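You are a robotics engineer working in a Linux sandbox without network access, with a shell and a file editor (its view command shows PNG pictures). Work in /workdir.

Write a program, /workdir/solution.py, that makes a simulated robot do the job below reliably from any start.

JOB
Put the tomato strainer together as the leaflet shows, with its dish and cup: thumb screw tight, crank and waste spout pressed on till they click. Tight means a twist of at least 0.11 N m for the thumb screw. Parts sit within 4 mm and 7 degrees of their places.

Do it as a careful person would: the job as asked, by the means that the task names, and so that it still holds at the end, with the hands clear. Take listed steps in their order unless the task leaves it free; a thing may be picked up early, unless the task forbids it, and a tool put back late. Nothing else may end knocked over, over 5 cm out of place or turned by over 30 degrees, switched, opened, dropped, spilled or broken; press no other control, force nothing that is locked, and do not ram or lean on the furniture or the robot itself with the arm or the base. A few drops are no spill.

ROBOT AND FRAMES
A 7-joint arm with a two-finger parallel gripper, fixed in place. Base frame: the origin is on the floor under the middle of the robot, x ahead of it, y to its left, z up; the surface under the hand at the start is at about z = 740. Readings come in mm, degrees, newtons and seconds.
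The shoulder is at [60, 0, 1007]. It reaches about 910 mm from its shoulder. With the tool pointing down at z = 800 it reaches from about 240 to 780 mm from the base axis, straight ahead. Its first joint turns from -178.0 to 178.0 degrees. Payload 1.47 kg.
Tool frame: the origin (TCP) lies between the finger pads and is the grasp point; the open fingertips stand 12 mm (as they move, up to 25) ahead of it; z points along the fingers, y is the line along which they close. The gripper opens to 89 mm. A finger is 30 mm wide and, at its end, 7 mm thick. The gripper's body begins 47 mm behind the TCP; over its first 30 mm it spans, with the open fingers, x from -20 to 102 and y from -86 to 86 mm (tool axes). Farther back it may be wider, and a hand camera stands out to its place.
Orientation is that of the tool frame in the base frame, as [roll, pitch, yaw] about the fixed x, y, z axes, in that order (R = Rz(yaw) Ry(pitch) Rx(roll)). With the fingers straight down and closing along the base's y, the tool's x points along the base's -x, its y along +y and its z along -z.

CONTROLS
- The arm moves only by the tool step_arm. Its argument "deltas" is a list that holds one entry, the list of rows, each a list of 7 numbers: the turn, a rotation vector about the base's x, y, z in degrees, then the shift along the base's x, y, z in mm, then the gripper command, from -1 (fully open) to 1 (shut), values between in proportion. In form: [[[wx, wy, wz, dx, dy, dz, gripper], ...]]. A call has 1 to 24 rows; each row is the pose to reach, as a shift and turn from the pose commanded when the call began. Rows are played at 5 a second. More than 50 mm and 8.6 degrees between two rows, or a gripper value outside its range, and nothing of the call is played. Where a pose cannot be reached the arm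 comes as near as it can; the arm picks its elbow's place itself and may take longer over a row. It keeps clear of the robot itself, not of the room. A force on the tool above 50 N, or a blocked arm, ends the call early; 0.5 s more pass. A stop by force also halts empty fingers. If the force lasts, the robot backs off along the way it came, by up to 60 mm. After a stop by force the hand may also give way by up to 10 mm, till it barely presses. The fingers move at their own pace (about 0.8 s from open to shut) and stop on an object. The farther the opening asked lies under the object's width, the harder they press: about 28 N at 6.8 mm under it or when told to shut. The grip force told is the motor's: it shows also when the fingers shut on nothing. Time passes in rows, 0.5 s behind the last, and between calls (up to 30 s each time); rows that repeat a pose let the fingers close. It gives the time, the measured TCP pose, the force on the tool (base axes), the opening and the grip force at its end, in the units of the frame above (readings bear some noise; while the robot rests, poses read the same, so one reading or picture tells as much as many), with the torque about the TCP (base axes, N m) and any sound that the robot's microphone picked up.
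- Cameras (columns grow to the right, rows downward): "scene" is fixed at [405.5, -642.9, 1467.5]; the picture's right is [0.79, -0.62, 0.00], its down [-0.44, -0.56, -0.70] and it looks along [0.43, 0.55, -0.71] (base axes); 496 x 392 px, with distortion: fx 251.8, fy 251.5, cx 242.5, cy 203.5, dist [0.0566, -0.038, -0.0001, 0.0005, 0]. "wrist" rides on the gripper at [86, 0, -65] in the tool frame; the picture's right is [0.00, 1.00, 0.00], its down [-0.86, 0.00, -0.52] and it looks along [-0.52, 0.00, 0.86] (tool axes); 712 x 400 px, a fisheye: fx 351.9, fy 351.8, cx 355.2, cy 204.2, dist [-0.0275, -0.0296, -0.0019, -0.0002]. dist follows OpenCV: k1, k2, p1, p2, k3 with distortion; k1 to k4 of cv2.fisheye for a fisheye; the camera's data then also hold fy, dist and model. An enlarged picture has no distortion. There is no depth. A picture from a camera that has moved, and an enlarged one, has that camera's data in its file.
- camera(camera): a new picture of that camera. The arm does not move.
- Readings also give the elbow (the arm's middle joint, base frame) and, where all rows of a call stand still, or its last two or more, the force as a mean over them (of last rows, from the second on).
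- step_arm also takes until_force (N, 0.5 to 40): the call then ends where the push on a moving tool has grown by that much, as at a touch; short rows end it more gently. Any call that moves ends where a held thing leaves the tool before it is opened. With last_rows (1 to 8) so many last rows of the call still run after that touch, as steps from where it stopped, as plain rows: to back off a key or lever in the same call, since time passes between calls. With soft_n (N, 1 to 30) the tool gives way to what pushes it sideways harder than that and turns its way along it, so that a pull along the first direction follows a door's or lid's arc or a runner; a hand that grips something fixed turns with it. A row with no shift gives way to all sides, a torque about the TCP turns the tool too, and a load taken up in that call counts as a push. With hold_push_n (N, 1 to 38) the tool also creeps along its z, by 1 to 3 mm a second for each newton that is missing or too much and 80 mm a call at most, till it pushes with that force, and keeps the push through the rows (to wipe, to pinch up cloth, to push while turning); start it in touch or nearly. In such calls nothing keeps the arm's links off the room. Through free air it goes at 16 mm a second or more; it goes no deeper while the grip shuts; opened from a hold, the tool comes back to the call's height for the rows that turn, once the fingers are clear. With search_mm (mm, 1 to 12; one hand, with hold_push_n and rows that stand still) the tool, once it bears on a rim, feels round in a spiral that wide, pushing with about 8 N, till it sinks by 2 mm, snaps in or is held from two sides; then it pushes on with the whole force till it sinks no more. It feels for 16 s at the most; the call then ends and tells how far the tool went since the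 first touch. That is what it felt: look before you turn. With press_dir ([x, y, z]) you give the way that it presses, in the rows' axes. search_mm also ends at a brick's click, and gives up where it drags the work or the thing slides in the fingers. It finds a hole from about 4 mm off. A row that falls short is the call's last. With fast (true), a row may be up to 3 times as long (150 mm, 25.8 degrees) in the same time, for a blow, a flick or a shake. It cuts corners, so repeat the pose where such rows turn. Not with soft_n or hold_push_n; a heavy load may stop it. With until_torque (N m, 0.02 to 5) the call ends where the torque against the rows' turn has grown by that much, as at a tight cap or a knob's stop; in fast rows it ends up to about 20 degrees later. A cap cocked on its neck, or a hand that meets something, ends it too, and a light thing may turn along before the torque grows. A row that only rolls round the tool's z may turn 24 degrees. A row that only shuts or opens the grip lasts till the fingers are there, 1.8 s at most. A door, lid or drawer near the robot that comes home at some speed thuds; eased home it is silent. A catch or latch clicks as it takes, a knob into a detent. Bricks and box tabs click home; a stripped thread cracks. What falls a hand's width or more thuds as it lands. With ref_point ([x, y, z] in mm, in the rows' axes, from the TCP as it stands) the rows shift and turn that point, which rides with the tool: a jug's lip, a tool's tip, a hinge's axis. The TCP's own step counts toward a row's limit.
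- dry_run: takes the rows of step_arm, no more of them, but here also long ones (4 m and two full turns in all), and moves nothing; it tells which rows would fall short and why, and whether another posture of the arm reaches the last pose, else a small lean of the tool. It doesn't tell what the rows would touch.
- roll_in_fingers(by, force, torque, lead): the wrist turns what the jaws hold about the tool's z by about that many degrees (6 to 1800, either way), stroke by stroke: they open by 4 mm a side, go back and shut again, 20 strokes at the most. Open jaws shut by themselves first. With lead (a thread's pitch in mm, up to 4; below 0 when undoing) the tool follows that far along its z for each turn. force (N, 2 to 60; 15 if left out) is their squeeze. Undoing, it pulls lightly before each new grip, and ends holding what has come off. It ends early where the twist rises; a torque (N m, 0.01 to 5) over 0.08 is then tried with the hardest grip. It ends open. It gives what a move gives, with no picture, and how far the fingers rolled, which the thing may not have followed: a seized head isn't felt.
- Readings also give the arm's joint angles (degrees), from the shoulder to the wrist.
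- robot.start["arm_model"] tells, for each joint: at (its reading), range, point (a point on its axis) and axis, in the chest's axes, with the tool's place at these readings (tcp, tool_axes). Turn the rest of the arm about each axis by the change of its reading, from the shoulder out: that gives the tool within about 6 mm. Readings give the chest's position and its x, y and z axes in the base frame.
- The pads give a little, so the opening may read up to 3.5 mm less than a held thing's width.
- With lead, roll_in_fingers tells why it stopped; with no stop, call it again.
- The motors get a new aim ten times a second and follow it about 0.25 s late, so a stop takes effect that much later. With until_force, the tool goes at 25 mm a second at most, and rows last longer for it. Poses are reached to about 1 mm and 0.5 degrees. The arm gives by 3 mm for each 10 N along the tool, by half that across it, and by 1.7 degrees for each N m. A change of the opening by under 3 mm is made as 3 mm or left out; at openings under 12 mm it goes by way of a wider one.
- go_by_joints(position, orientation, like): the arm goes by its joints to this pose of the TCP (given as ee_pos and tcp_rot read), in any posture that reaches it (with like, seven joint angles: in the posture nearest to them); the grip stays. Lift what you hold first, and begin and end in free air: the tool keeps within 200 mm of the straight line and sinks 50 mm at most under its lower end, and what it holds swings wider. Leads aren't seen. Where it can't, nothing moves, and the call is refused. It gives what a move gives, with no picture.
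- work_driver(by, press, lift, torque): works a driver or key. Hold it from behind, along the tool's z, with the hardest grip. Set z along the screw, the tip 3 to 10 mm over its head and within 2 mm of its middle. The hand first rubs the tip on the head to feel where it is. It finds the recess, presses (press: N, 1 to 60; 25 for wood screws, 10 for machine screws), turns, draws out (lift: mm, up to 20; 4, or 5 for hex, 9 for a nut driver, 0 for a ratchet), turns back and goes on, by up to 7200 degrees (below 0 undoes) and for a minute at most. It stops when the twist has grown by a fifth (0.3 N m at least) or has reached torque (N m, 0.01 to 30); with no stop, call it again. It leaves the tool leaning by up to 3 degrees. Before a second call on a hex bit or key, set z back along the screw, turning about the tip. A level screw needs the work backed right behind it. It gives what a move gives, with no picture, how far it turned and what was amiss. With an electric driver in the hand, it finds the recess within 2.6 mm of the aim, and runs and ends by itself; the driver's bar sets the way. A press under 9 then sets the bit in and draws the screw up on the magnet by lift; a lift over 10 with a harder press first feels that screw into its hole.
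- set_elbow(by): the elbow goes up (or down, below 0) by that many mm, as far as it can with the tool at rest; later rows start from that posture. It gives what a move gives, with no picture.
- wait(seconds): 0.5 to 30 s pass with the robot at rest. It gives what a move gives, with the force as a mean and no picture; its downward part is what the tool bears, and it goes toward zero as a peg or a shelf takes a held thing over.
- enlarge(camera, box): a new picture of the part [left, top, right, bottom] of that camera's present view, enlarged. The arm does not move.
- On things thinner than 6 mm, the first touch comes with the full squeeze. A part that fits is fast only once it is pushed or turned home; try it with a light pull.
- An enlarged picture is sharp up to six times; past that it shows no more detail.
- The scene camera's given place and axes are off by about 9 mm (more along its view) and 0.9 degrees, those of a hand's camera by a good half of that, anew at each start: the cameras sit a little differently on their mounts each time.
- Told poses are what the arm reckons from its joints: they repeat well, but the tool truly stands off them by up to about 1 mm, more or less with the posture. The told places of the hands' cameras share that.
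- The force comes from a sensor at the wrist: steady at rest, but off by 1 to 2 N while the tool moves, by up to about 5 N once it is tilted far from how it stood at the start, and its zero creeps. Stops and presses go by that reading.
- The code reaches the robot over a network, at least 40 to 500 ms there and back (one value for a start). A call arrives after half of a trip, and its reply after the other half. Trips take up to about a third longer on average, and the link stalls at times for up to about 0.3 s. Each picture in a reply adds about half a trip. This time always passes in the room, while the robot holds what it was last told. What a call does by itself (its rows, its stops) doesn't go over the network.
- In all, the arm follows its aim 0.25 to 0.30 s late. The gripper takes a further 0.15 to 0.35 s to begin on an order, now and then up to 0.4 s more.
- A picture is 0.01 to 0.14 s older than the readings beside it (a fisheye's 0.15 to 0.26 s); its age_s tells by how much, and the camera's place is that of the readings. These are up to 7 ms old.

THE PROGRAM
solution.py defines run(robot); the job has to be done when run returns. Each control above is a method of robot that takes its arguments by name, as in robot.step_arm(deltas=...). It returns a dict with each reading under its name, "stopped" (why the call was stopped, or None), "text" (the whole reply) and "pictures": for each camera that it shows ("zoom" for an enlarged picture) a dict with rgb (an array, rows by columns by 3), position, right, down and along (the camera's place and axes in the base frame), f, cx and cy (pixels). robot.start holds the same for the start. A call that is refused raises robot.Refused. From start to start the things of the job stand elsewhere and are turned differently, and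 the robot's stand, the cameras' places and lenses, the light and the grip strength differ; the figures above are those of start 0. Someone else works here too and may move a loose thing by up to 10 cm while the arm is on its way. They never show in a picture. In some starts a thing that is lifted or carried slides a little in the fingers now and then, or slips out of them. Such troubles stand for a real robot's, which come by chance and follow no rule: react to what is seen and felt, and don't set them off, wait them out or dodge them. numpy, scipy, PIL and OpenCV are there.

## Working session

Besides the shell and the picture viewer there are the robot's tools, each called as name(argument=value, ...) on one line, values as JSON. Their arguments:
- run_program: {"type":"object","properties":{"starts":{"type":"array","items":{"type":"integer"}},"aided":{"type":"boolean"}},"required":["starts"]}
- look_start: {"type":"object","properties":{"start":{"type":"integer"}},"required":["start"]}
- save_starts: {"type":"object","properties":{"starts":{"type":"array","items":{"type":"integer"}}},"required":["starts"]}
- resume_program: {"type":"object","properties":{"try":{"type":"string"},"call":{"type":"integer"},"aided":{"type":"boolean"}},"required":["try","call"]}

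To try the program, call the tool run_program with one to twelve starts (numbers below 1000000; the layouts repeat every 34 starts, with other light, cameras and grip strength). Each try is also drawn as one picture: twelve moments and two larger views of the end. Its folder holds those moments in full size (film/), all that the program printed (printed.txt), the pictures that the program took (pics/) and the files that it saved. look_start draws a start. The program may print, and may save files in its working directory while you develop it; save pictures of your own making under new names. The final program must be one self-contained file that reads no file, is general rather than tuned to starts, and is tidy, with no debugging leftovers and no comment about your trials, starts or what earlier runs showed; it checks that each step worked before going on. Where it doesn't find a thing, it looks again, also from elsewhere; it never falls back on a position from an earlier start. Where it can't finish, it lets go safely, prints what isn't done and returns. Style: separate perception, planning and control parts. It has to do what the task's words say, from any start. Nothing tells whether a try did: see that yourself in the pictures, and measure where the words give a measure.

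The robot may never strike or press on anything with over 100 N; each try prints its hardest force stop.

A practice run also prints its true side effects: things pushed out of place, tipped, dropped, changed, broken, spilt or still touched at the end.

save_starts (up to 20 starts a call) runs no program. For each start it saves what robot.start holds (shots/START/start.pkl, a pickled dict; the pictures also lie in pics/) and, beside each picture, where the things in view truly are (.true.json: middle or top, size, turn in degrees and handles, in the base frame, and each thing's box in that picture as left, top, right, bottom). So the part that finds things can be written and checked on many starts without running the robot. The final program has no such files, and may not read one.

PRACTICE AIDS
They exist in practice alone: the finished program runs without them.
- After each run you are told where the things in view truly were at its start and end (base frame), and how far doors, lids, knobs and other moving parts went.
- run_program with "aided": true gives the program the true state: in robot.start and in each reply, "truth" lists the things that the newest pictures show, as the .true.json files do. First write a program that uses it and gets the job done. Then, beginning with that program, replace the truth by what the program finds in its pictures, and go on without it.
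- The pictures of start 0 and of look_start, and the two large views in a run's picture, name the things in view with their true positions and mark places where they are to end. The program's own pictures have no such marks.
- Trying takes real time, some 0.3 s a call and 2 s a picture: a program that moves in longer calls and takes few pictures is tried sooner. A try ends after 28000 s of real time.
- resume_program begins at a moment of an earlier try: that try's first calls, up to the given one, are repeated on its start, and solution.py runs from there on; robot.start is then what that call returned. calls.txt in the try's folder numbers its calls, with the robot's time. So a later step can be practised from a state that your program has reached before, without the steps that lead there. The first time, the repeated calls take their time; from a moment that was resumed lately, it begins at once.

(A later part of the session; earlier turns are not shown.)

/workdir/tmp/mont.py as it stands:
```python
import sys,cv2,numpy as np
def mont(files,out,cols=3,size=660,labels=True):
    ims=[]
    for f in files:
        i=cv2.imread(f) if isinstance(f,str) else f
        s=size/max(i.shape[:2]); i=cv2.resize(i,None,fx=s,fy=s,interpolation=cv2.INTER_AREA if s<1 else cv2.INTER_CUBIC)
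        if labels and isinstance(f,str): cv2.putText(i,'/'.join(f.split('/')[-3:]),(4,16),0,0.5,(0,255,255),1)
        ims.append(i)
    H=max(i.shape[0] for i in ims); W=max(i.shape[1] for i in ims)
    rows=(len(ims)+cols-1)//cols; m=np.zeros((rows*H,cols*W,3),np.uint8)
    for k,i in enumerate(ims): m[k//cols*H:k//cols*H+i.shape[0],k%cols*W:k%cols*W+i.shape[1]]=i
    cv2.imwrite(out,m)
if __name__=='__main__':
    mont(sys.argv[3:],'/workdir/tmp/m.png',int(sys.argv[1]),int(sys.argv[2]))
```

```bash
cd /workdir; cat src/60_job.py; cat tmp/devlog.py; cat tmp/lg.sh
```

```text
# =============================================================================
# Control: handling the parts
# =============================================================================

class Fitter:
    """Takes parts up and fits them."""
    # Sideways shifts (mm) for the tries at a seat.
    NUDGES = ((0, 0), (0, 0), (1.3, 0), (-1.3, 0), (0, 1.3), (0, -1.3))

    def __init__(self, robot):
        self.arm, self.room = Arm(robot), Room()
        self.scout = Scout(self.arm, self.room)
        self.planner = self.scout.planner
        self.release = FULL_OPENING

    def home(self, name, stand=None):
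        """Where a part belongs.  The spout follows the screen, which hangs a little in the barrel."""
        places = self.room.places
        home = (places['stand'] if stand is None else stand) @ SEATS[name].home
        if name == 'spout':
            home = home @ inverse(places['stand'] @ SEATS['spout'].home) @ places['screen'] @ pose(Z * 98)
        return home

    def way_out(self, name):
        return self.room.places['stand'][:3, :3] @ SEATS[name].out

    def offsets(self, name, T):
        """How far a pose stands out of the part's seat, how far to its side, and its tilt from it."""
        home, out = self.home(name), self.way_out(name)
        point = SHAPES[name].centre * Z
        shift = apply(T, point) - apply(home, point)
        tilt = angle_between(T[:3, 2], home[:3, 2])
        if name == 'dish':
            tilt = max(tilt, min(angle_between(T[:3, 0], side * home[:3, 0]) for side in (1, -1)))
        return shift @ out, norm(shift - (shift @ out) * out), tilt

    def is_on_its_way(self, name, T):
        """Whether a part at T is in its seat's mouth, so that it can only move along the way in."""
        out, aside, tilt = self.offsets(name, T)
        return abs(SEATS[name].out[2]) < 0.5 and out < SEATS[name].lead - 8 and aside < 8 and tilt < 12

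    def take(self, name):
        """Grips a part, and lifts it unless it is in its seat's mouth."""
        arm, room = self.arm, self.room
        self.planner.seat_costs.clear()
        tool = None
        for _ in range(4):
            previous = tool
            _, plan = self.planner.grasp(name, room.places[name], self.home(name), near=previous)
            if plan is None:
                raise Missing(f'there is no way to grip the {name}', room.centre(name))
            grip, tool = plan
            if previous is not None and is_near(tool, previous, 20, 20):
                break
            arm.opening = grip.opening
            self.scout.go(shifted(tool, Z * HOVER))
            self.scout.inspect(name)
        arm.opening = grip.opening
        arm.settle(shifted(tool, Z * (HOVER - 15)))
        arm.follow(path_through([arm.tool, shifted(tool, Z * 8)], 5) + path_through([shifted(tool, Z * 8), tool], 2),
                   until_force=4)
        if is_near(arm.tool, tool, 3.5, 5):
            arm.grip(grip.squeeze)
        if not arm.is_holding or abs(arm.gap - grip.width) > 6:
            arm.grip(grip.opening)
            arm.shift(Z * HOVER)
            raise Missing(f'the fingers missed the {name}', room.centre(name))
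        place = room.places.pop(name)
        room.load = name, shifted(inverse(arm.tool) @ place, -Y * (inverse(arm.tool) @ tool)[1, 3])
        self.release = grip.opening - 6
        if not self.is_on_its_way(name, place):
            arm.shift(Z * 45, stride=12)

    def let_go(self):
        """Opens the fingers and takes them away upwards."""
        name, held = self.room.load
        self.room.places[name], self.room.load = self.arm.tool @ held, None
        self.arm.grip(self.release)
        self.arm.shift(Z * HOVER, stride=15)

    def lay_aside(self):
        """Puts the held part on the table, so that it can be gripped in a better way."""
        name, held = self.room.load
        tool = self.planner.laying(name, held, self.arm.tool[:3, 3], self.home(name), self.release + 6)
        self.scout.go(None if tool is None else shifted(tool, Z * 40))
        self.arm.move(shifted(tool, Z * 12), stride=4, until_force=3)
        self.arm.move(shifted(tool, -Z * 6), stride=1.2, until_force=2.5)
        self.scout.check_load()
        self.let_go()

    def seating(self, name, stand=None, near=None):
        return self.planner.seating(name, self.room.load[1], self.home(name, stand), self.release, near)[1]

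    def insert(self, name):
        """Brings the held part to its seat and pushes it home.  Returns whether it got there."""
        arm, scout, seat, out = self.arm, self.scout, SEATS[name], self.way_out(name)
        quality = scout.inspect_load()
        if self.is_on_its_way(name, arm.tool @ self.room.load[1]):
            arm.shift(out * (seat.lead - self.offsets(name, arm.tool @ self.room.load[1])[0]), stride=4, until_force=20)
            arm.shift(above(out))
        tool = self.seating(name)
        if tool is None or not quality:
            return False
        scout.go(shifted(tool, out * seat.lead + above(out)))
        stand = scout.stand_from_here(apply(self.home(name), SHAPES[name].centre * Z))
        across_way = axes_from(out, stand[:3, 1])[:, :2]
        for nudge in self.NUDGES:
            for _ in range(3):
                tool = self.seating(name, stand, near=tool)
                if tool is not None:
                    arm.settle(shifted(tool, out * seat.lead))
                    held = self.room.load[1]
                    quality = scout.inspect_load(enough=0.9 * quality)
                if tool is None or not quality:
                    arm.shift(above(out))
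                    return False
                if is_near(held, self.room.load[1], 3, 3):
                    break
            tool = shifted(tool @ held @ inverse(self.room.load[1]), across_way @ nudge)
            if self.push_home(name, tool):
                return True
            arm.move(shifted(tool, out * seat.lead), stride=5)
            scout.check_load()
        arm.shift(above(out))
        return False

    def push_home(self, name, tool):
        """Goes along the way in to the tool pose, gently.  Returns whether the part is home, with its click."""
        arm, seat, out = self.arm, SEATS[name], self.way_out(name)
        rows = path_through([arm.tool, shifted(tool, out * seat.lead)], 2)
        for (start, _), (end, stride) in zip(seat.legs, seat.legs[1:]):
            rows += path_through([shifted(tool, out * start), shifted(tool, out * end)], stride)
        arm.heard = ''
        arm.follow(rows, until_force=seat.push)
        self.scout.check_load()
        if (arm.tool - tool)[:3, 3] @ out > (6 if seat.snaps else 2.2):
            return False
        for _ in range(4 if seat.snaps else 0):
            if 'snap' in arm.heard or 'click' in arm.heard:
                return True
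            if arm.force @ out < 22:
                arm.shift(-out * 3, stride=1, until_force=12)
        return not seat.snaps or 'snap' in arm.heard or 'click' in arm.heard

    def is_home(self, name):
        out, aside, tilt = self.offsets(name, self.room.places[name])
        return np.hypot(max(out, 0) if name == 'screw' else out, aside) < 3 and tilt < 6

    def look_at_seat(self, name, lean):
        """A picture of a part at the stand, taken from the robot's side."""
        distance = 150 + 1.3 * SHAPES[name].radius
        self.scout.face(self.room.centre(name), distance, heading(self.room.places['stand'][:3, 1]), lean)
        return self.scout.picture_of(name)

    def measure(self, name, views):
        """Notes the place of a part at the stand."""
        quality, T = sight_seated(name, self.room.places[name], views)
        if quality > Scout.AGREED:
            self.room.places[name] = T
        return quality > Scout.AGREED

    def is_seated(self, name):
        """Looks at a part from here, if in doubt also from other sides, and tells whether it is in its seat."""
        views = [self.scout.picture_of(name)] if self.scout.sees(name) else []
        seen = False
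        for lean in (65, 20, None):
            seen = bool(views) and self.measure(name, views)
            if seen and self.is_home(name):
                return True
            if lean:
                views.append(self.look_at_seat(name, lean))
        if not seen:
            raise Missing(f'the {name} has not stayed in its place', self.room.centre(name))
        return False

    def tighten_screw(self):
        """Screws in the thumb screw that stands in its boss, till it is tight."""
        arm, scout, home = self.arm, self.scout, self.home('screw')
        start = self.room.places['screw'][2, 3]
        tool = pose((*home[:2, 3], start + 27 + fingertip(24.5)), tool_axes(heading(home[:3, 3])))
        arm.opening = 40
        scout.go(shifted(tool, Z * 40))
        tool = shifted(tool, (self.home('screw', scout.stand_from_here(home[:3, 3])) - home)[:3, 3] * (1, 1, 0))
        arm.settle(shifted(tool, Z * 25))
        arm.move(tool, stride=3, until_force=4)
        stopped = 'the fingers do not get round it'
        if is_near(arm.tool, tool, 3, 3):
            for degrees in (1440, 1080, 720):
                stopped = arm.roll(degrees, SCREW_TWIST, SCREW_PITCH)
                if stopped:
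                    break
        arm.grip(40)
        arm.shift(Z * HOVER)
        self.room.places['screw'] = shifted(home, -Z * SCREW_TRAVEL)
        if not self.measure('screw', [self.look_at_seat('screw', lean) for lean in (90, 50)]):
            raise Missing('the thumb screw is not in its boss', home[:3, 3])
        return 'twist' in (stopped or '') and self.offsets('screw', self.room.places['screw'])[0] < 1.7 - SCREW_TRAVEL

    def hang_crank(self):
        """Sets the crank hanging straight down, by closing the fingers loosely round its handle."""
        arm, home = self.arm, self.home('crank')
        hanging = self.room.places['crank']
        if angle_between(hanging[:3, 0], home[:3, 0]) < 2:
            return
        out = self.way_out('crank')
        tool = pose(apply(home, (68, 0, 58)), tool_axes(heading(out), -15)) @ pose(Z * (6 - fingertip(24)))
        arm.opening = 70
        self.scout.go(shifted(tool, Z * 90))
        arm.move(tool, stride=5, until_force=4)
        if is_near(arm.tool, tool, 4, 4):
            arm.grip(24)
            arm.grip(50)
            self.room.places['crank'] = pose(hanging[:3, 3], home[:3, :3])
        arm.shift(Z * 90)

    def place(self, name):
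        """Gets a part into its seat from wherever it is."""
        if not self.room.load:
            if name == 'spout':
                self.measure('screen', [self.look_at_seat('screen', lean) for lean in (75, 20)])
            self.take(name)
        if not self.insert(name):
            self.lay_aside()
            return False
        self.let_go()
        if name == 'crank':
            self.arm.rest(8)
            self.room.places[name] = pose(self.room.places[name][:3, 3], self.home(name)[:3, :3])
        return self.is_seated(name)

    def fit(self, name):
        """One step of the leaflet.  Returns whether it is done."""
        there = name in self.room.places and self.is_home(name) and name not in ('crank', 'spout')
        if not there and not self.place(name):
            return False
        if name == 'crank':
            self.hang_crank()
        return name != 'screw' or self.tighten_screw()

    def clear_away(self, name):
        """Moves a part out of the way of the work.  Returns whether it is."""
        if not self.room.load:
            self.take(name)
        self.scout.inspect_load()
        self.lay_aside()
        self.scout.inspect(name)
        return not self.room.is_in_the_way(name)


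# =============================================================================
# The job
# =============================================================================

class Job:
    TRIES = 7

    def __init__(self, robot):
        self.fitter = Fitter(robot)
        self.arm, self.room, self.scout = self.fitter.arm, self.fitter.room, self.fitter.scout
        self.done = []

    def persist(self, action, name):
        """Does something with a part, trying again after mishaps.  Returns whether it is done."""
        near = self.room.places['stand'][:3, 3]
        for _ in range(self.TRIES):
            try:
                if name not in self.room.places and not self.room.load:
                    self.scout.search(name, near)
                if action(name):
                    return True
                print(f'Trying again: the {name} is not yet where it should be.')
            except Missing as mishap:
                print(f'Trying again: {mishap}.')
                self.room.places.pop(name, None)
                near = mishap.near
            except Mishap as mishap:
                print(f'Trying again: {mishap}.')
        return False

    def work(self):
        self.scout.survey()
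        for name in SEATS:
            for other in ('plunger', 'hopper') if name in ('bushing', 'crank') else ():
                if self.room.is_in_the_way(other) and not self.persist(self.fitter.clear_away, other):
                    return
            if not self.persist(self.fitter.fit, name):
                return
            print(f'The {name} is in its place.')
            self.done.append(name)

    def finish(self):
        """Leaves nothing in the hand, and the hand clear."""
        if self.room.load:
            self.fitter.lay_aside()
        self.arm.opening = FULL_OPENING
        self.scout.overlook((480, 0), 420)


def run(robot):
    job = Job(robot)
    for part in (job.work, job.finish):
        try:
            part()
        except (Mishap, robot.Refused) as mishap:
            print(f'Stopped: {mishap}.')
    left = [name for name in SEATS if name not in job.done]
    print('Not done: ' + ', '.join(left) + '.' if left else 'The strainer is put together.')


# ---------------------------------------------------------------- dev logging
import pickle as _pk, time as _tm, traceback as _tb, os as _os
np.set_printoptions(precision=1, suppress=True, linewidth=200)
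RESUME = globals().get('RESUME'); STOP_AFTER = globals().get('STOP_AFTER'); ONLY = globals().get('ONLY')
_NM={'pulp dish':'dish','skins cup':'cup','strainer auger':'auger','strainer screen':'screen','shaft bushing':'bushing','strainer hopper':'hopper','strainer plunger':'plunger','thumb screw':'screw','strainer crank':'crank','waste spout':'spout','drying rest':'rest','peg block':'block'}
class _D: calls=0; clock=0.0; truth={}; n=0; job=None; t0=_tm.process_time()
def _six(T): return np.r_[T[:3,3],rotvec(T[:3,:3])]
def _desc(T):
    if T is None: return 'None'
    l,f=lean_and_facing(T); return f'{T[:3,3].round()} lean {norm(l):.0f}>{heading(T[:3,2]):.0f} face {f:.0f}'
_LOG=open('log.txt','w'); _print=print
def _log(*a): _print(f'[{_D.calls} {_D.clock:.0f}s]',*a,file=_LOG,flush=True)
def print(*a):
    _log('PRINT',*a)
    if 'is in its place' not in a[0]: _print(a[0][:60] if 'Traceback' not in a[0] else a[0][-400:])
class _Robot:
    def __init__(s,r): s.r=r; s.start=r.start; s.Refused=r.Refused
    def __getattr__(s,name):
        def call(**k):
            try: rep=getattr(s.r,name)(**k)
            except s.r.Refused as e:
                _D.calls+=1; _log('REFUSED',name,str(e)[:200]); raise
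            _D.calls+=1; _D.clock=rep.get('clock',_D.clock)
            h=[l for l in rep['text'].splitlines() if 'heard' in l]
            if rep.get('stopped') or h: _log('  ',name,str(rep.get('stopped')).replace('the force on the tool changed by as much as was asked; the commanded pose','force')[:(25 if 'as was asked;' in str(rep.get('stopped')) else 150)],h,'F',np.array(rep.get('ft_force',[0]*3)),'gap',rep.get('finger_gap'))
            tr=rep.get('truth') or []
            if rep.get('pictures'):
                for t in (tr.get('things',[]) if isinstance(tr,dict) else tr):
                    n=_NM.get(t['name'],t['name']); old=_D.truth.get(n); _D.truth[n]=t
                    if old and n!=getattr(_D,'cur',None) and norm(np.array(old['centre'])-t['centre'])>4: _log('   TRUTH moved',n,old['centre'],'->',t['centre'],t['yaw'],t['tilt'])
            return rep
        return call
def _overlay(v,items,size=480):
    im=v.rgb[:,:,::-1].copy(); s=size/max(v.size); im=cv2.resize(im,None,fx=s,fy=s,interpolation=cv2.INTER_AREA)
    for sh,T in items:
        p,_=sh.edges(T,v.eye,7/v.scale_at(apply(T,sh.centre)))
        for c,pl in v.covers:
            if c is not sh and type(sh) is Shape or c is v.covers[0][0]: p=p[~c.hides(pl,p,v.eye)]
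        u=v.project(p)
        for q in (u[v.holds(u)]+0.5)*s-0.5: cv2.circle(im,(int(q[0]*16),int(q[1]*16)),10,(255,0,255),-1,cv2.LINE_AA,4)
    return im
def _save(tag,v,items,size=480):
    cv2.imwrite(f'o{_D.calls:04d}_{tag}.jpg',_overlay(v,items,size),[cv2.IMWRITE_JPEG_QUALITY,88])
def _dump(tag,*x): _pk.dump(x,open(f'd{_D.calls:04d}_{tag}.pkl','wb'))
def _slim(v):
    import copy; w=copy.copy(v); w.__dict__={k:x for k,x in v.__dict__.items() if k not in('lab','colours','rgb','covers')}
    nm={id(s):n for n,s in SHAPES.items()}
    return dict(w.__dict__,png=cv2.imencode('.png',v.rgb)[1],gap=_D.job.arm.gap,covers=[(nm[id(c)],T) for c,T in v.covers[1:]])
def _err(n,T):
    t=_D.truth.get(n); return '' if not t else f"err {apply(T,SHAPES[n].centre)-t['centre']} (true {t['centre']} {t['yaw']}/{t['tilt']})"
def _wrapf(name,post):
    f=globals()[name]
    def g(*a,**k):
        r=f(*a,**k); post(r,*a,**k); return r
    globals()[name]=g
def _wrapm(cls,name,pre=None,post=None):
    f=getattr(cls,name)
    def g(s,*a,**k):
        if pre: pre(s,*a,**k)
        r=f(s,*a,**k)
        if post: post(r,s,*a,**k)
        return r
    setattr(cls,name,g)
def _p_lying(r,n,guess,views,free=False):
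    _log(f'   lying {n} q={r[0]:.2f} moved {(r[1]-guess)[:3,3]} {turn_between(r[1],guess):.0f}deg',_err(n,r[1])); _save('lying_'+n,views[0],[(SHAPES[n],r[1])]); _dump('lying_'+n,guess,[_slim(v) for v in views],r)
def _p_held(r,n,held,view,gap,enough):
    _log(f'   held {n} q={r[0]:.2f} gap {gap} change {_six(r[1]@inverse(held))}',_err(n,view.tool@r[1])); _save('held_'+n,view,[(SHAPES[n],view.tool@r[1])]); _dump('held_'+n,held,[_slim(view)],r)
def _p_seated(r,n,guess,views):
    _log(f'   seated {n} q={r[0]:.2f} offsets {np.array(_D.job.fitter.offsets(n,r[1]))} in stand {_six(inverse(_D.job.room.places["stand"])@r[1])[:3]}',_err(n,r[1])); _save('seated_'+n,views[0],[(SHAPES[n],r[1])]); _dump('seated_'+n,guess,[_slim(v) for v in views],r)
def _p_any(r,n,guesses,views):
    _log(f'   anyhow {n} q={r[0]:.2f} z {r[1][:3,2].round(2).tolist()}',_err(n,r[1])); _dump('any_'+n,guesses,[_slim(v) for v in views],r)
    for i,v in enumerate(views): _save(f'any{i}_'+n,v,[(SHAPES[n],r[1])])
_wrapf('sight_anyhow',_p_any); _wrapf('sight_lying',_p_lying); _wrapf('sight_held',_p_held); _wrapf('sight_seated',_p_seated)
def _p_cal(r,seen,mount,views):
    _log('   stand',_six(r[0]),'mount',_six(inverse(mount)@r[1]).round(2).tolist(),'agree',[round(float(agreement(STAND,r[0],[v])),2) for v in views])
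    for i,v in enumerate(views): _save(f'cal{i}',v,[(STAND,r[0])])
_wrapf('fit_stand_and_mount',_p_cal)
def _p_spot(r,s,names,views):
    if 'screw' in names:
        _log('   table',s.room.table[:,0].min(0),s.room.table[:,0].max(0))
        _log('   spotted',' '.join(f"{n}:"+(f"{norm(s.room.centre(n)-_D.truth[n]['centre']):.0f}" if n in _D.truth else '?') if n in s.room.places else n+':NONE' for n in names))
        for i,v in enumerate(views): _save(f'survey{i}',v,[(SHAPES[n],T) for n,T in s.room.places.items()],712)
        _dump('survey',[_slim(v) for v in views],dict(s.room.places),dict(_D.truth))
_wrapm(Scout,'spot_all',post=_p_spot)
_wrapm(Scout,'stand_from_here',post=lambda r,s,near:_log('   stand from here',apply(r@inverse(s.room.places['stand']),near)-near))
_wrapm(Scout,'search',pre=lambda s,n,near:_log(' search',n,near))
_wrapm(Scout,'confirm',post=lambda r,s,n,T:_log('   confirm',n,T[:3,3],r))
def _p_route(r,s,start,j,goal,op,bj=True):
    if r is None: _log('   NO ROUTE',bj,_desc(start),'->',_desc(goal),f'{s.clearance(start,op,j):.0f} {s.clearance(goal,op):.0f}')
_wrapm(Room,'route',post=_p_route)
def _p_grasp(r,s,n,place,home,near=None,regrip=True):
    if regrip: _log(f'  grasp {n} cost {r[0]:.0f}',*((f'#{GRIPS[n].index(r[1][0])}',_desc(r[1][1])) if r[1] else ()))
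_wrapm(Planner,'grasp',post=_p_grasp)
_wrapm(Planner,'laying',post=lambda r,s,n,*a:_log('  laying',n,_desc(r)))
_wrapm(Fitter,'take',post=lambda r,s,n:_log('  took',n,'gap',s.arm.gap,s.arm.reading['finger_force']))
def _p_push(r,s,n,tool):
    _log('  push',n,r,f'short by {(s.arm.tool-tool)[:3,3]@s.way_out(n):.1f}',_desc(tool),'F',s.arm.force,'gap',s.arm.gap,'j',s.arm.joints.round())
_wrapm(Fitter,'push_home',post=_p_push)
_wrapm(Fitter,'tighten_screw',post=lambda r,s:_log('  tighten',r))
_wrapm(Arm,'roll',post=lambda r,s,*a:_log('   roll',[l for l in s.reading['text'].splitlines() if 'roll' in l.lower()][:2],s.tool[:3,3]))
_wrapm(Fitter,'hang_crank',pre=lambda s:_log('  hang crank',f"{angle_between(s.room.places['crank'][:3,0],-Z):.1f}"))
def _p_persist(s,action,n):
    _D.cur=n; e=s.scout.eyes
    _log('STEP',action.__name__,n,f'cpu {_tm.process_time()-_D.t0:.0f}')
    _pk.dump(dict(lens=e.lens,mount=e.mount,told=e.told_mount,tone=e.tone,table=s.room.table,places=s.room.places,load=s.room.load,opening=s.arm.opening,done=s.done,calls=_D.calls,truth=_D.truth),open(f's{_D.calls:04d}_{n}.state','wb'))
    if STOP_AFTER and STOP_AFTER in s.done: raise SystemExit
_wrapm(Job,'persist',pre=_p_persist)
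_Job_init=Job.__init__
def _init(s,robot):
    global SEATS
    d=_pk.load(open('/workdir/runs/'+RESUME,'rb')) if RESUME else None
    if d: robot.start=dict(robot.start,pictures={'wrist':d['lens']})
    _Job_init(s,robot); _D.job=s
    if d:
        e=s.scout.eyes; e.mount,e.told_mount,e.tone=d['mount'],d['told'],d['tone']; s.room.places=d['places']; s.room.table=d['table']; s.room.load=d['load']; s.arm.opening=d['opening']; _D.calls=d['calls']; _D.truth=d['truth']
        s.scout.survey=lambda:None; p=s.persist
        s.persist=lambda a,n: True if n in d['done'] else p(a,n)
Job.__init__=_init
_run=run
def run(robot):
    try: _run(_Robot(robot))
    except SystemExit: _log('stopped for dev')
    except Exception: print('Traceback '+_tb.format_exc()[-900:])
    _log(f'END cpu {_tm.process_time()-_D.t0:.0f}')
#!/bin/bash
# lg.sh run_dir from_call to_call
awk -v a=${2:-0} -v b=${3:-99999} '{c=substr($1,2)+0; if ($1!~/^\[/) c=last; last=c; if (c>=a && c<=b) print}' /workdir/runs/$1/log.txt | sed -E 's/ \(true [^)]*\)//; s/ +/ /g; s/\[ /[/g; s/\.([] ])/\1/g; s/stopped in row/row/' | cut -c1-${W:-150}
```

```bash
cd /workdir; cat src/25_find.py
```

```text
# =============================================================================
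# Perception: finding things by their colours and outlines
# =============================================================================

COLOURS = ('table', 'wood', 'orange', 'yellow', 'blue', 'black', 'pale', 'hidden')
WOOD, HIDDEN = COLOURS.index('wood'), COLOURS.index('hidden')

# What a pixel of a colour (column) counts where a thing's colour (row) should be seen.
CREDIT = np.array([[0, 0, 0, 0, 0, 0, 0, 0],
                   [-1, 1, 0, 0, 0, 0, 0, 0],
                   [-1, -0.3, 1, -0.3, -0.5, -0.3, -0.5, 0],
                   [-1, -0.3, 0.5, 1, -0.5, -0.3, -0.5, 0],
                   [-1, -0.7, -0.5, -0.5, 1, 0.3, -0.3, 0],
                   [-1, -0.7, -0.5, -0.5, 0, 1, 0, 0],
                   [-1, -0.7, -0.5, -0.5, -0.5, 0.5, 1, 0]])


def table_tone(views):
    """The logarithm of the table's green, by which colours are told in any light."""
    pixels = np.log(np.vstack([cv2.blur(view.rgb, (3, 3))[::4, ::4].reshape(-1, 3) for view in views]) + 4.0)
    green = (pixels[:, 0] - pixels[:, 1] < -0.1) & (pixels[:, 2] - pixels[:, 1] < -0.03)
    return np.median(pixels[green] if green.any() else pixels, axis=0)


def colour_map(view, tone, hand):
    """Each pixel's colour.  The hand and the room round the table count as hidden."""
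    light = np.log(cv2.GaussianBlur(view.rgb.astype(np.float32), (0, 0), 0.8) + 4) - tone
    red, blue, bright = light[..., 0] - light[..., 1], light[..., 2] - light[..., 1], light[..., 1]
    rules = {'yellow': (blue < -0.5) & (red < 0.75), 'orange': red > 0.7, 'blue': blue - red > 0.25,
             'wood': (red > 0.25) & (red - blue > 0.33), 'table': (red + blue < 0.2) & (np.abs(bright + 0.1) < 0.6),
             'black': bright < -0.35}
    colours = np.select(list(rules.values()), [COLOURS.index(c) for c in rules], COLOURS.index('pale')).astype(np.uint8)
    hidden = (colours == COLOURS.index('black')) & (grown(drawing(hand, view.tool, view), 18) > 0)
    table = cv2.findNonZero(cv2.erode(np.uint8(colours == 0), np.ones((7, 7))))
    if table is not None and view.fisheye is not None:
        room = cv2.fillConvexPoly(np.ones_like(colours), cv2.convexHull(table), 0)
        hidden |= (room > 0) & ((colours != COLOURS.index('orange')) | (bright < -1))
    colours[hidden] = HIDDEN
    return colours


def table_outline(views):
    """The corners of as much of the table top as the views show."""
    points = []
    for view in views:
        _, labels, stats, _ = cv2.connectedComponentsWithStats(cv2.erode(np.uint8(view.colours == 0), np.ones((9, 9))))
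        if len(stats) > 1:
            points.append(view.at_height(np.argwhere(labels == 1 + stats[1:, 4].argmax())[::20, ::-1], TABLE))
    points = np.vstack(points)[:, :2]
    return cv2.convexHull(np.float32(points[np.linalg.norm(points, axis=1) < 1300]))


def grown(mask, pixels):
    return cv2.dilate(mask, np.ones((2 * pixels + 1, 2 * pixels + 1), np.uint8))


def paint(shape, T, pixels, size):
    """A picture of a shape's colours (0: none), given where its points fall."""
    canvas = np.zeros(size[::-1], np.uint8)
    corners = np.split(np.int32(np.clip(pixels, -2000, 3000) * 8), np.cumsum([len(lump) for _, lump in shape.lumps]))
    for i in np.argsort(shape.lump_centres @ T[2, :3]):
        cv2.fillConvexPoly(canvas, cv2.convexHull(corners[i]), COLOURS.index(shape.lumps[i][0]), shift=3)
    return canvas


def drawing(shape, T, view):
    return paint(shape, T, view.project(apply(T, shape.points)), view.size)


class Search:
    """Looks for one thing in some views; what the other known things account for is left out."""

    def __init__(self, name, views, known):
        self.shape, self.views, self.colour = SHAPES[name], views, COLOURS.index(MARKS[name][0])
        self.mark = np.array(MARKS[name][1], float)
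        self.maps = []
        for view in views:
            colours = view.colours.copy()
            for other, T in known.items():
                if other != name:
                    drawn = grown(drawing(SHAPES[other], T, view), 7 if other == 'leaflet' else 2)
                    taken = drawn > 0 if other == 'leaflet' else CREDIT[drawn, colours] > 0
                    colours[taken & ((colours != WOOD) | (self.colour == WOOD) | (other == 'leaflet'))] = HIDDEN
            self.maps.append(colours)

    def score(self, T):
        """Near 1 where the outline at T fills a patch of the right colours in all views."""
        credit = area = 0.0
        for view, colours in zip(self.views, self.maps):
            pixels = view.project(apply(T, self.shape.points))
            band = int(np.clip(0.15 * self.shape.radius * view.scale_at(T[:3, 3]), 3, 12))
            low = np.maximum(pixels.min(0) - band, 0).astype(int)
            high = np.minimum(pixels.max(0) + band + 2, view.size).astype(int)
            if np.any(high - low < 2):
                continue
            drawn, seen = paint(self.shape, T, pixels - low, high - low), colours[low[1]:high[1], low[0]:high[0]]
            around = (grown(np.uint8(drawn == self.colour), band) > 0) & (drawn == 0)
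            credit += CREDIT[drawn, seen].sum() - np.sum(around & (seen == self.colour))
            area += np.sum((drawn > 0) * np.where(seen == HIDDEN, 0.15, 1.0))
        return credit / (area + 40)

    def seeds(self, height):
        """Where the middles of patches of the thing's colour would lie at that height."""
        found = []
        for view, colours in zip(self.views, self.maps):
            patch = cv2.morphologyEx(np.uint8(colours == self.colour), cv2.MORPH_CLOSE, np.ones((3, 3)))
            for erosion in (3, 9, 21):
                _, _, stats, middles = cv2.connectedComponentsWithStats(cv2.erode(patch, np.ones((erosion,) * 2)))
                for stat, middle in zip(stats[1:], middles[1:]):
                    point = view.at_height(middle, height)[0]
                    span = (max(stat[2:4]) + erosion) / view.scale_at(point)
                    if (0.3 < span / self.shape.radius < 4 and norm(point[:2]) < 1150
                            and all(norm(point - other) > 0.25 * self.shape.radius for other in found)):
                        found.append(point)
        return found

    def climb(self, T, free=False):
        """Slides and turns the thing as long as its score grows; if free, also lifts and tilts it."""
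        score, step = self.score(T), 0.15 * self.shape.radius
        while step > 0.7:
            turn = np.degrees(step / self.shape.radius)
            tries = [shifted(T, sign * step * axis) for axis in ((X, Y, Z) if free else (X, Y)) for sign in (1, -1)]
            tries += [turned(T, sign * turn * axis, apply(T, self.mark))
                      for axis in ((X, Y, Z) if free else (Z,)) for sign in (1, -1)]
            scores = [self.score(t) for t in tries]
            if max(scores) > score + 1e-3:
                T, score = tries[int(np.argmax(scores))], max(scores)
            else:
                step /= 2
        return score, T

    def candidates(self, ways, possible=lambda point: True):
        """Scores and poses, the best first.  ways: poses whose place on the table and turn about z are open."""
        tries = []
        for way in ways:
            yaws = (0,) if self.shape.round and abs(way[2, 2]) > 0.99 else range(0, 360, 30)
            for seed in filter(possible, self.seeds(apply(way, self.mark)[2])):
                poses = (turned(way, Z * yaw, (0, 0, 0)) for yaw in yaws)
                poses = (shifted(T, seed - apply(T, self.mark)) for T in poses)
                tries += best_first((self.score(T), T) for T in poses)[:2]
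        return best_first(self.climb(T) for _, T in best_first(tries)[:4 + len(ways)])

    def guesses_round(self, rough, ways):
        """The likeliest pose near a rough one for each way to lie, and some that are lifted or tilted."""
        centre = apply(rough, self.shape.centre)
        found = [self.candidates([way], lambda point: norm((point - centre)[:2]) < self.shape.radius + 25) for way in ways]
        guesses = [rough] + [some[0][1] for some in found if some]
        return guesses + [T for _, T in best_first(self.climb(T, free=True) for T in guesses)[:2]]


def best_first(scored):
    return sorted(scored, key=itemgetter(0), reverse=True)


# =============================================================================
# Perception: where a part is exactly
# =============================================================================

class Squeezed(Shape):
    """A soft thing, narrowed along a direction of the base frame."""

    def __init__(self, shape, direction, share):
        super().__init__(*shape.solids)
        self.direction, self.share = direction, share

    def edges(self, T, eye, spacing):
        points, tangents = super().edges(T, eye, spacing)
        return points - (1 - self.share) * np.outer((points - T[:3, 3]) @ self.direction, self.direction), tangents


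def sight(shape, guesses, views, spread, axes, enough):
    """Fits from each guess, narrowly and then widely, till one agrees well enough.  Returns the best agreement and pose."""
    best = 0.0, guesses[0]
    for guess, reaches in product(guesses, ((1.5, 1, 0.7, 0.5), (7, 3.5, 1.7, 0.8, 0.5))):
        T = fit_pose(shape, guess, views, spread, pose(apply(guess, shape.centre), axes), reaches)
        best = max(best, (agreement(shape, T, views), T), key=itemgetter(0))
        if best[0] > enough:
            break
    return best


def lookalikes(name, T):
    """Poses whose outlines can't be told from T's from afar."""
    if name == 'auger':
        return [T @ pose(axes=rot(Z * spin)) for spin in range(0, 360, 60)]
    if name in ('spout', 'bushing'):
        return [T, turned(T, T[:3, 0] * 180, apply(T, SHAPES[name].centre))]
    return [T]


def level_axes(T):
    return axes_from(Z, T[:3, 2] if abs(T[2, 2]) < 0.9 else X)


def sight_lying(name, guess, views):
    """A part that rests on something, at the guess's height and tilt."""
    spread = (10, 10, 0.6, 30 if name == 'auger' else 0.5, 0.5, 10)
    return sight(SHAPES[name], lookalikes(name, guess), views, spread, level_axes(guess), enough=1)


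def sight_anyhow(name, guesses, views):
    """A part that may lie in any way: the best fits are nudged and made again as long as that helps."""
    shape, spread = SHAPES[name], (10, 10, 8, 30 if name == 'auger' else 10, 10, 10)
    best = 0.0, guesses[0]
    for fit in best_first(sight_lying(name, T, views) for T in guesses)[:3]:
        for _ in range(4):
            quality, T = fit
            axes, centre = level_axes(T), apply(T, shape.centre)
            nudged = [T] + [shifted(T, side * step) for step in (*axes.T * 6, T[:3, 2] * 14) for side in (1, -1)]
            nudged += [turned(T, side * 9 * axis, centre) for axis in axes.T[1:] for side in (1, -1)]
            fit = best_first([fit, sight(shape, nudged, views, spread, axes, enough=0.8)])[0]
            if fit[0] < quality + 0.02 or fit[0] > 0.8:
                break
        best = best_first([best, fit])[0]
        if best[0] > 0.65:
            break
    return best


def sight_held(name, held, view, gap, enough):
    """A part in the fingers, where it may have slid.  Returns the agreement and its pose in the tool frame."""
    shape, tool = SHAPES[name], view.tool
    if name == 'bushing':
        shape = Squeezed(shape, tool[:3, 1], min(gap / 32, 1))
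    slides = [turned(pose((x, 0, z)), Y * pitch, (0, 0, 14))
              for pitch in (0, 10, -10, 22, -22, 38, -38, 55, -55)
              for x, z in ((0, 0), (0, 6), (7, 0), (-7, 0), (0, 13))[:1 if pitch else 5]]
    spread = (4, 0.5, 4, 8 if name == 'auger' else 2, 7, 2)
    quality, T = sight(shape, [tool @ slide @ held for slide in slides], [view], spread, tool[:3, :3], enough)
    return quality, inverse(tool) @ T


def sight_seated(name, guess, views):
    """A part in its seat, which leaves it little play but along and about its own z."""
    sideways = 3 if name in ('dish', 'cup', 'plunger') else 1.2
    guesses = [guess @ pose((0, 0, along)) for along in (0, 4, -4, 9, -9)]
    if name == 'crank':
        guesses = [guess @ pose(axes=rot(Z * spin)) for spin in (0, 8, -8, 18, -18, 35, -35, 60, -60, 90, -90)]
    spread = (12, 12, 3, 2, 2, 12) if name == 'crank' else (sideways, sideways, 4, 2, 2, 12)
    return sight(SHAPES[name], guesses, views, spread, guess[:3, :3], enough=0.85)
```

```bash
cd /workdir; cat tmp/dev.py | head -60; cat tmp/p1.py; cat tmp/ed.py; nproc; free -g | head -2
```

```text
import glob,pickle,sys,time,os,json
sys.path.insert(0,'/workdir/tmp')
from mont import mont
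for f in sorted(glob.glob('/workdir/src/*.py')): exec(compile(open(f).read(),f,'exec'))
np.set_printoptions(precision=2,suppress=True,linewidth=200)
def loadv(f,mount=np.eye(4)): return View(pickle.load(open('/workdir/runs/'+f+'.pkl','rb'))[0],mount)
def overlay(v,items,crop=True,size=640):
    im=v.rgb[:,:,::-1].copy(); allp=[]
    for sh,T in items:
        p,_=sh.edges(T,v.eye,4/v.scale_at(apply(T,sh.centre))); 
        for c,pl in v.covers:
            if c is not sh: p=p[~c.hides(pl,p,v.eye)]
        u=v.project(p); allp.append(u[v.holds(u)])
    u=np.vstack(allp)
    if not len(u): return im
    lo=np.maximum(u.min(0)-25,0).astype(int); hi=np.minimum(u.max(0)+25,v.size).astype(int)
    if not crop: lo=np.zeros(2,int); hi=v.size
    s=size/max(hi-lo); im=cv2.resize(im[lo[1]:hi[1],lo[0]:hi[0]],None,fx=s,fy=s,interpolation=cv2.INTER_CUBIC)
    for q in (u-lo+0.5)*s-0.5: cv2.circle(im,(int(q[0]*16),int(q[1]*16)),10,(255,0,255),-1,cv2.LINE_AA,4)
    return im
def six(T): return np.r_[T[:3,3],rotvec(T[:3,:3])]

def unslim(d):
    v=View.__new__(View); v.__dict__.update(d); v.rgb=cv2.imdecode(d['png'],1)
    lab=cv2.cvtColor(v.rgb.astype(np.float32)/255,cv2.COLOR_RGB2Lab); v.lab=cv2.GaussianBlur(lab*np.float32((1,1.6,1.6)),(0,0),0.7)
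    v.covers=[(hand_shape(d['gap']),v.tool)]+[(SHAPES[n],T) for n,T in d['covers']]; return v
def dump(f):
    g,vs,r=pickle.load(open(f,'rb')); return g,[unslim(v) for v in vs],r
# offline planner test on survey data
from dev import *
MOUNT0=pose((86.3,0,-64.6),axes_from((-.5166,0,.8562),Y))
def layout(s):
    f=f'/workdir/tmp/lay{s}.pkl'
    if os.path.exists(f): return pickle.load(open(f,'rb'))
    d=pickle.load(open(f'/workdir/runs/009_start{s}/survey.pkl','rb')); hand=hand_shape(88.8)
    views=[View(p,t,MOUNT0) for p,t,_ in d]; tone=table_tone(views)
    for v in views: v.colours=colour_map(v,tone,hand)
    sc=Scout.__new__(Scout); sc.room=Room(); sc.spot_all(Scout.FIXTURES+Scout.BY_SIZE,views)
    P=sc.room.places; P['stand']=pose(np.round((P['stand'][:3,3]-(20,20,40))/50)*50+(20,20,40),rot(Z*-90))
    pickle.dump(P,open(f,'wb')); return P
def desc(T):
    l,f=lean_and_facing(T); return f'lean {norm(l):.0f}>{heading(T[:3,2]):.0f} face {f:.0f}'
if __name__=='__main__':
  for s in map(int,sys.argv[1:]):
    room=Room(); room.places=layout(s); pl=Planner(room); S=room.places['stand']; print('start',s,S[:3,3])
    for n,seat in SEATS.items():
        t0=time.time(); home=S@seat.home; c,plan=pl.grasp(n,room.places[n],home)
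        if plan is None: print('  ',n,'NONE',room.centre(n)); room.places[n]=home; continue
        g,T=plan; c2,T2=pl.seating(n,inverse(g.tool),home,g.opening-6)
        print(f'   {n:8s} r={norm(room.centre(n)[:2]):.0f} cost {c:.0f} grip#{GRIPS[n].index(g)} pick {desc(T)} | '+(f'seat {c2:.0f} {desc(T2)}' if T2 is not None else 'REGRIP'),f'{time.time()-t0:.1f}s')
        if T2 is None:
            t0=time.time(); L=pl.laying(n,inverse(g.tool),T[:3,3],home,g.opening); P=L@inverse(g.tool); c,(g,T)=pl.grasp(n,P,home)
            print('       lay',L[:3,3],desc(L),'z',P[:3,2],f'then cost {c:.0f} grip#{GRIPS[n].index(g)} {desc(T)} {time.time()-t0:.1f}s')
        room.places[n]=home
def sub(f,a,b):
    f='/workdir/'+f; s=open(f).read(); assert s.count(a)==1,(f,a[:60],s.count(a)); open(f,'w').write(s.replace(a,b))
def between(f,a,b,new):
    f='/workdir/'+f; s=open(f).read(); i=s.index(a); j=s.index(b,i+1) if b else len(s); open(f,'w').write(s[:i]+new+s[j:])
2
               total        used        free      shared  buff/cache   available
Mem:               3           0           3           0           0           3
```

```bash
cd /workdir; for s in 0 1 2 3 7; do echo == $s; W=170 tmp/lg.sh 022_start$s | awk '/STEP fit bushing/{p=1} /STEP fit crank/{p=0} p' | grep -E "held|push|took|grasp|lying|PRINT" | head -24; done; grep -h "TRUTH moved" runs/02*/log.txt | cut -c1-160 | head -30
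```

```text
== 0
[209 536s] grasp bushing cost 24 #0 [449 199 806] lean 0>51 face 96
[215 545s] lying bushing q=0.87 moved [-0.8 -1.1 0.3] 0deg err [-0.6 0.2 0.3]
[215 545s] grasp bushing cost 24 #0 [449 198 806] lean 0>96 face 96
[219 554s] took bushing gap 30.0 4.4
[221 555s] held bushing q=0.89 gap 30.0 change [0.1 -0.1 0.4 -0.3 -0.1 0 ] err [-0.8 0.4 -0.2]
[229 566s] held bushing q=0.91 gap 30.0 change [0 -0 0 -0.1 -0.1 0.1] err [-0 0.6 -0.1]
[231 574s] push bushing True short by -0.0 [670 229 865] lean 0>133 face 90 F [0.9 4.2 -0.9] gap 32.0 j [17 41 5 75 -4 64 -68]
[235 579s] PRINT The bushing is in its place.
== 1
[187 484s] grasp bushing cost 22 #0 [471 218 806] lean 0>44 face 89
[191 489s] lying bushing q=0.88 moved [-0.3 -1.6 0.5] 0deg err [-0.4 0.1 0.5]
[191 489s] grasp bushing cost 23 #0 [471 216 806] lean 0>89 face 89
[195 499s] took bushing gap 30.0 4.4
[197 500s] held bushing q=0.92 gap 30.0 change [0.3 0 0.2 -0.2 -0.4 -0.1] err [0.3 0.4 0.4]
[203 506s] held bushing q=0.94 gap 30.0 change [0 -0.1 0 -0.1 -0 -0.1] err [0.2 0.4 1 ]
[205 515s] push bushing True short by 0.6 [665 228 864] lean 15>3 face 90 F [1.8 5.7 -0.3] gap 31.9 j [23 30 -1 97 -6 38 -64]
[209 521s] PRINT The bushing is in its place.
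== 2
[187 507s] grasp bushing cost 19 #0 [481 315 806] lean 0>43 face 88
[193 518s] lying bushing q=0.89 moved [0.4 -1.7 0.9] 0deg err [0.2 0.5 0.9]
[193 518s] grasp bushing cost 20 #0 [482 313 807] lean 0>88 face 88
[197 528s] took bushing gap 30.4 3.9
[199 529s] held bushing q=0.90 gap 30.4 change [-0.5 -0.2 0.6 -0 0.3 -0 ] err [-0.3 -0 0.9]
[205 536s] held bushing q=0.89 gap 30.4 change [-0 -0 0.1 0 -0 -0 ] err [0.4 -0.2 0.1]
[207 545s] push bushing True short by -0.8 [620 279 867] lean 0>-78 face 90 F [3.2 4 -3 ] gap 32.0 j [28 35 -1 84 1 60 -64]
[211 551s] PRINT The bushing is in its place.
== 3
[207 538s] grasp bushing cost 47 #0 [369 248 805] lean 15>179 face 89
[213 547s] lying bushing q=0.89 moved [0.5 -0.8 0.3] 0deg err [0.4 -0.6 0.2]
[213 547s] grasp bushing cost 47 #0 [370 247 805] lean 15>180 face 89
[217 556s] took bushing gap 29.7 3.8
[219 557s] held bushing q=0.92 gap 29.7 change [2.9 0.3 -1.6 0.4 -1.2 0.3] err [0.8 1.2 1.8]
[230 578s] PRINT Trying again: the bushing is not yet where it should be.
[230 578s] grasp bushing cost 17 #0 [490 484 777] lean 0>-150 face 30
[234 582s] lying bushing q=0.89 moved [-2 -1 -1.8] 0deg err [0.2 -0.9 0.6]
[234 582s] grasp bushing cost 18 #0 [488 483 775] lean 0>-150 face 30
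[238 591s] took bushing gap 29.7 2.9
[240 592s] held bushing q=0.80 gap 29.7 change [2.7 0.3 -1.9 0.3 -0.9 -0.1] err [2.6 -0 2 ]
[245 604s] PRINT Trying again: the bushing is not yet where it should be.
[245 604s] grasp bushing cost 17 #0 [490 483 777] lean 0>-150 face 30
[249 608s] lying bushing q=0.89 moved [-1.7 -1.2 -1.7] 0deg err [0.4 -1.5 0.8]
[249 608s] grasp bushing cost 18 #0 [488 482 775] lean 0>-150 face 30
[253 617s] took bushing gap 29.7 2.7
[255 618s] held bushing q=0.80 gap 29.7 change [2.9 0.1 -2 0.2 -1.1 0 ] err [3.3 0.4 2.7]
[260 630s] PRINT Trying again: the bushing is not yet where it should be.
[260 630s] grasp bushing cost 17 #0 [483 490 777] lean 0>-120 face 60
[264 634s] lying bushing q=0.88 moved [-0.9 -2.1 -2 ] 0deg err [0.7 -1 0.7]
[264 634s] grasp bushing cost 17 #0 [482 488 775] lean 0>-120 face 60
[268 643s] step_arm row 2: the held thing left the tool; the commanded pose is now the measured one [] F [0.2 -0.3 0 ] gap 28.4
[268 643s] took bushing gap 28.4 0.0
[270 644s] PRINT Trying again: the bushing slipped out of the fingers.
== 7
[208 563s] grasp bushing cost 20 #0 [479 175 806] lean 0>46 face 91
[212 570s] lying bushing q=0.87 moved [-0.3 -0.4 0.2] 0deg err [-0.3 0.1 0.2]
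[212 570s] grasp bushing cost 20 #0 [479 174 806] lean 0>-89 face 91
[216 580s] took bushing gap 29.9 4.4
[218 582s] held bushing q=0.87 gap 29.9 change [0.2 -0 -0.1 -0.3 0 -0.1] err [-0.3 0.6 0 ]
[224 590s] held bushing q=0.91 gap 29.9 change [-0 -0.1 0.1 -0.1 -0.1 0 ] err [0.1 0.2 0.4]
[226 599s] push bushing True short by 0.6 [670 178 866] lean 0>140 face 90 F [1.4 4.9 -1.7] gap 31.9 j [14 37 3 81 -2 61 -74]
[230 605s] PRINT The bushing is in its place.
[347 804s]    TRUTH moved crank [511.0, 308.0, 811.0] -> [519.0, 308.0, 810.0] 2.0 90
```

```bash
cd /workdir; ls runs/022_start3/o*held_bushing* runs/022_start0/o*held_bushing*; python3 tmp/mont.py 3 520 runs/022_start0/o0221_held_bushing.jpg runs/022_start3/o0219_held_bushing.jpg runs/022_start3/o0240_held_bushing.jpg; W=170 tmp/lg.sh 022_start3 268 330 | head -40
```

```text
runs/022_start0/o0221_held_bushing.jpg
runs/022_start0/o0229_held_bushing.jpg
runs/022_start3/o0219_held_bushing.jpg
runs/022_start3/o0240_held_bushing.jpg
runs/022_start3/o0255_held_bushing.jpg
runs/022_start3/o0296_held_bushing.jpg
runs/022_start3/o0302_held_bushing.jpg
[268 643s] step_arm row 2: the held thing left the tool; the commanded pose is now the measured one [] F [0.2 -0.3 0 ] gap 28.4
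[268 643s] took bushing gap 28.4 0.0
[270 644s] PRINT Trying again: the bushing slipped out of the fingers.
[270 644s] search bushing [473.5 472.3 769.3]
[286 669s] lying bushing q=0.85 moved [-0.9 -1.1 -0.8] 0deg err [0.7 -1.4 0.2]
[286 669s] lying bushing q=0.10 moved [1.7 -0.8 -0.6] 7deg err [5.2 3.9 30.5]
[286 669s] lying bushing q=0.85 moved [0.1 -0.3 -0.8] 0deg err [0.7 -1.4 0.2]
[286 669s] lying bushing q=0.20 moved [1.8 2.7 -21.5] 180deg err [2.5 1.3 -5 ]
[286 669s] lying bushing q=0.21 moved [0.4 0.4 -0.6] 0deg err [2.7 1.8 -5.1]
[286 669s] lying bushing q=0.85 moved [0.1 -0.3 -0.3] 1deg err [0.7 -1.4 0.2]
[286 669s] lying bushing q=0.85 moved [-0.2 0.3 0.6] 0deg err [0.7 -1.4 0.1]
[286 669s] anyhow bushing q=0.86 z [0.49, 0.87, -0.0] err [0.7 -1.4 0.2]
[286 669s] confirm bushing [469.4 464.7 756 ] True
[286 669s] grasp bushing cost 16 #0 [482 487 775] lean 0>-120 face 60
[290 684s] lying bushing q=0.87 moved [0.5 0 0.2] 0deg err [1.2 -1.3 0.4]
[290 684s] grasp bushing cost 16 #0 [483 487 775] lean 0>-120 face 60
[294 693s] took bushing gap 29.7 3.0
[296 695s] held bushing q=0.89 gap 29.7 change [1.8 0.2 -1.6 0.3 -0.8 -0 ] err [1.1 0.8 2.1]
[299 698s] stand from here [0.5 -0.4 0.1]
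[302 702s] held bushing q=0.92 gap 29.7 change [0.1 0.1 -0.1 0.2 -0.1 0.2] err [-0.1 0.9 1.4]
[304 711s] push bushing True short by 2.0 [520 275 863] lean 1>76 face 90 F [0.7 8.7 1.8] gap 30.7 j [32 19 -1 111 1 49 -61]
[308 716s] seated bushing q=0.91 offsets [0.3 0.5 0.2] in stand [-31.3 0.5 104.8] err [0.5 -0.4 -0.3]
[308 716s] PRINT The bushing is in its place.
[308 716s] STEP fit crank cpu 58
[308 716s] grasp crank cost 36 #16 [479 332 771] lean 40>16 face 16
[314 726s] lying crank q=0.94 moved [-1.8 -1.8 -0 ] 1deg err [-0.3 -1.4 0 ]
[314 726s] grasp crank cost 37 #16 [478 330 771] lean 40>15 face 15
[318 735s] took crank gap 6.9 25.1
[320 736s] held crank q=0.92 gap 6.9 change [-0.1 0.7 0.8 1.1 -1.2 0.5] err [0.1 -1.4 -0.3]
[325 743s] stand from here [0.2 -0.5 0.3]
[328 747s] held crank q=0.85 gap 6.9 change [0.1 -0 -0.1 -0.2 0.1 -0.1] err [0.6 -1.3 -0.3]
[329 753s] step_arm None ['heard: snap'] F [0.6 3.4 -1.4] gap 6.9
[330 754s] push crank True short by -1.0 [556 293 840] lean 1>-99 face 0 F [2.5 9 -4.5] gap 6.9 j [33 28 -3 101 1 52 30]
```

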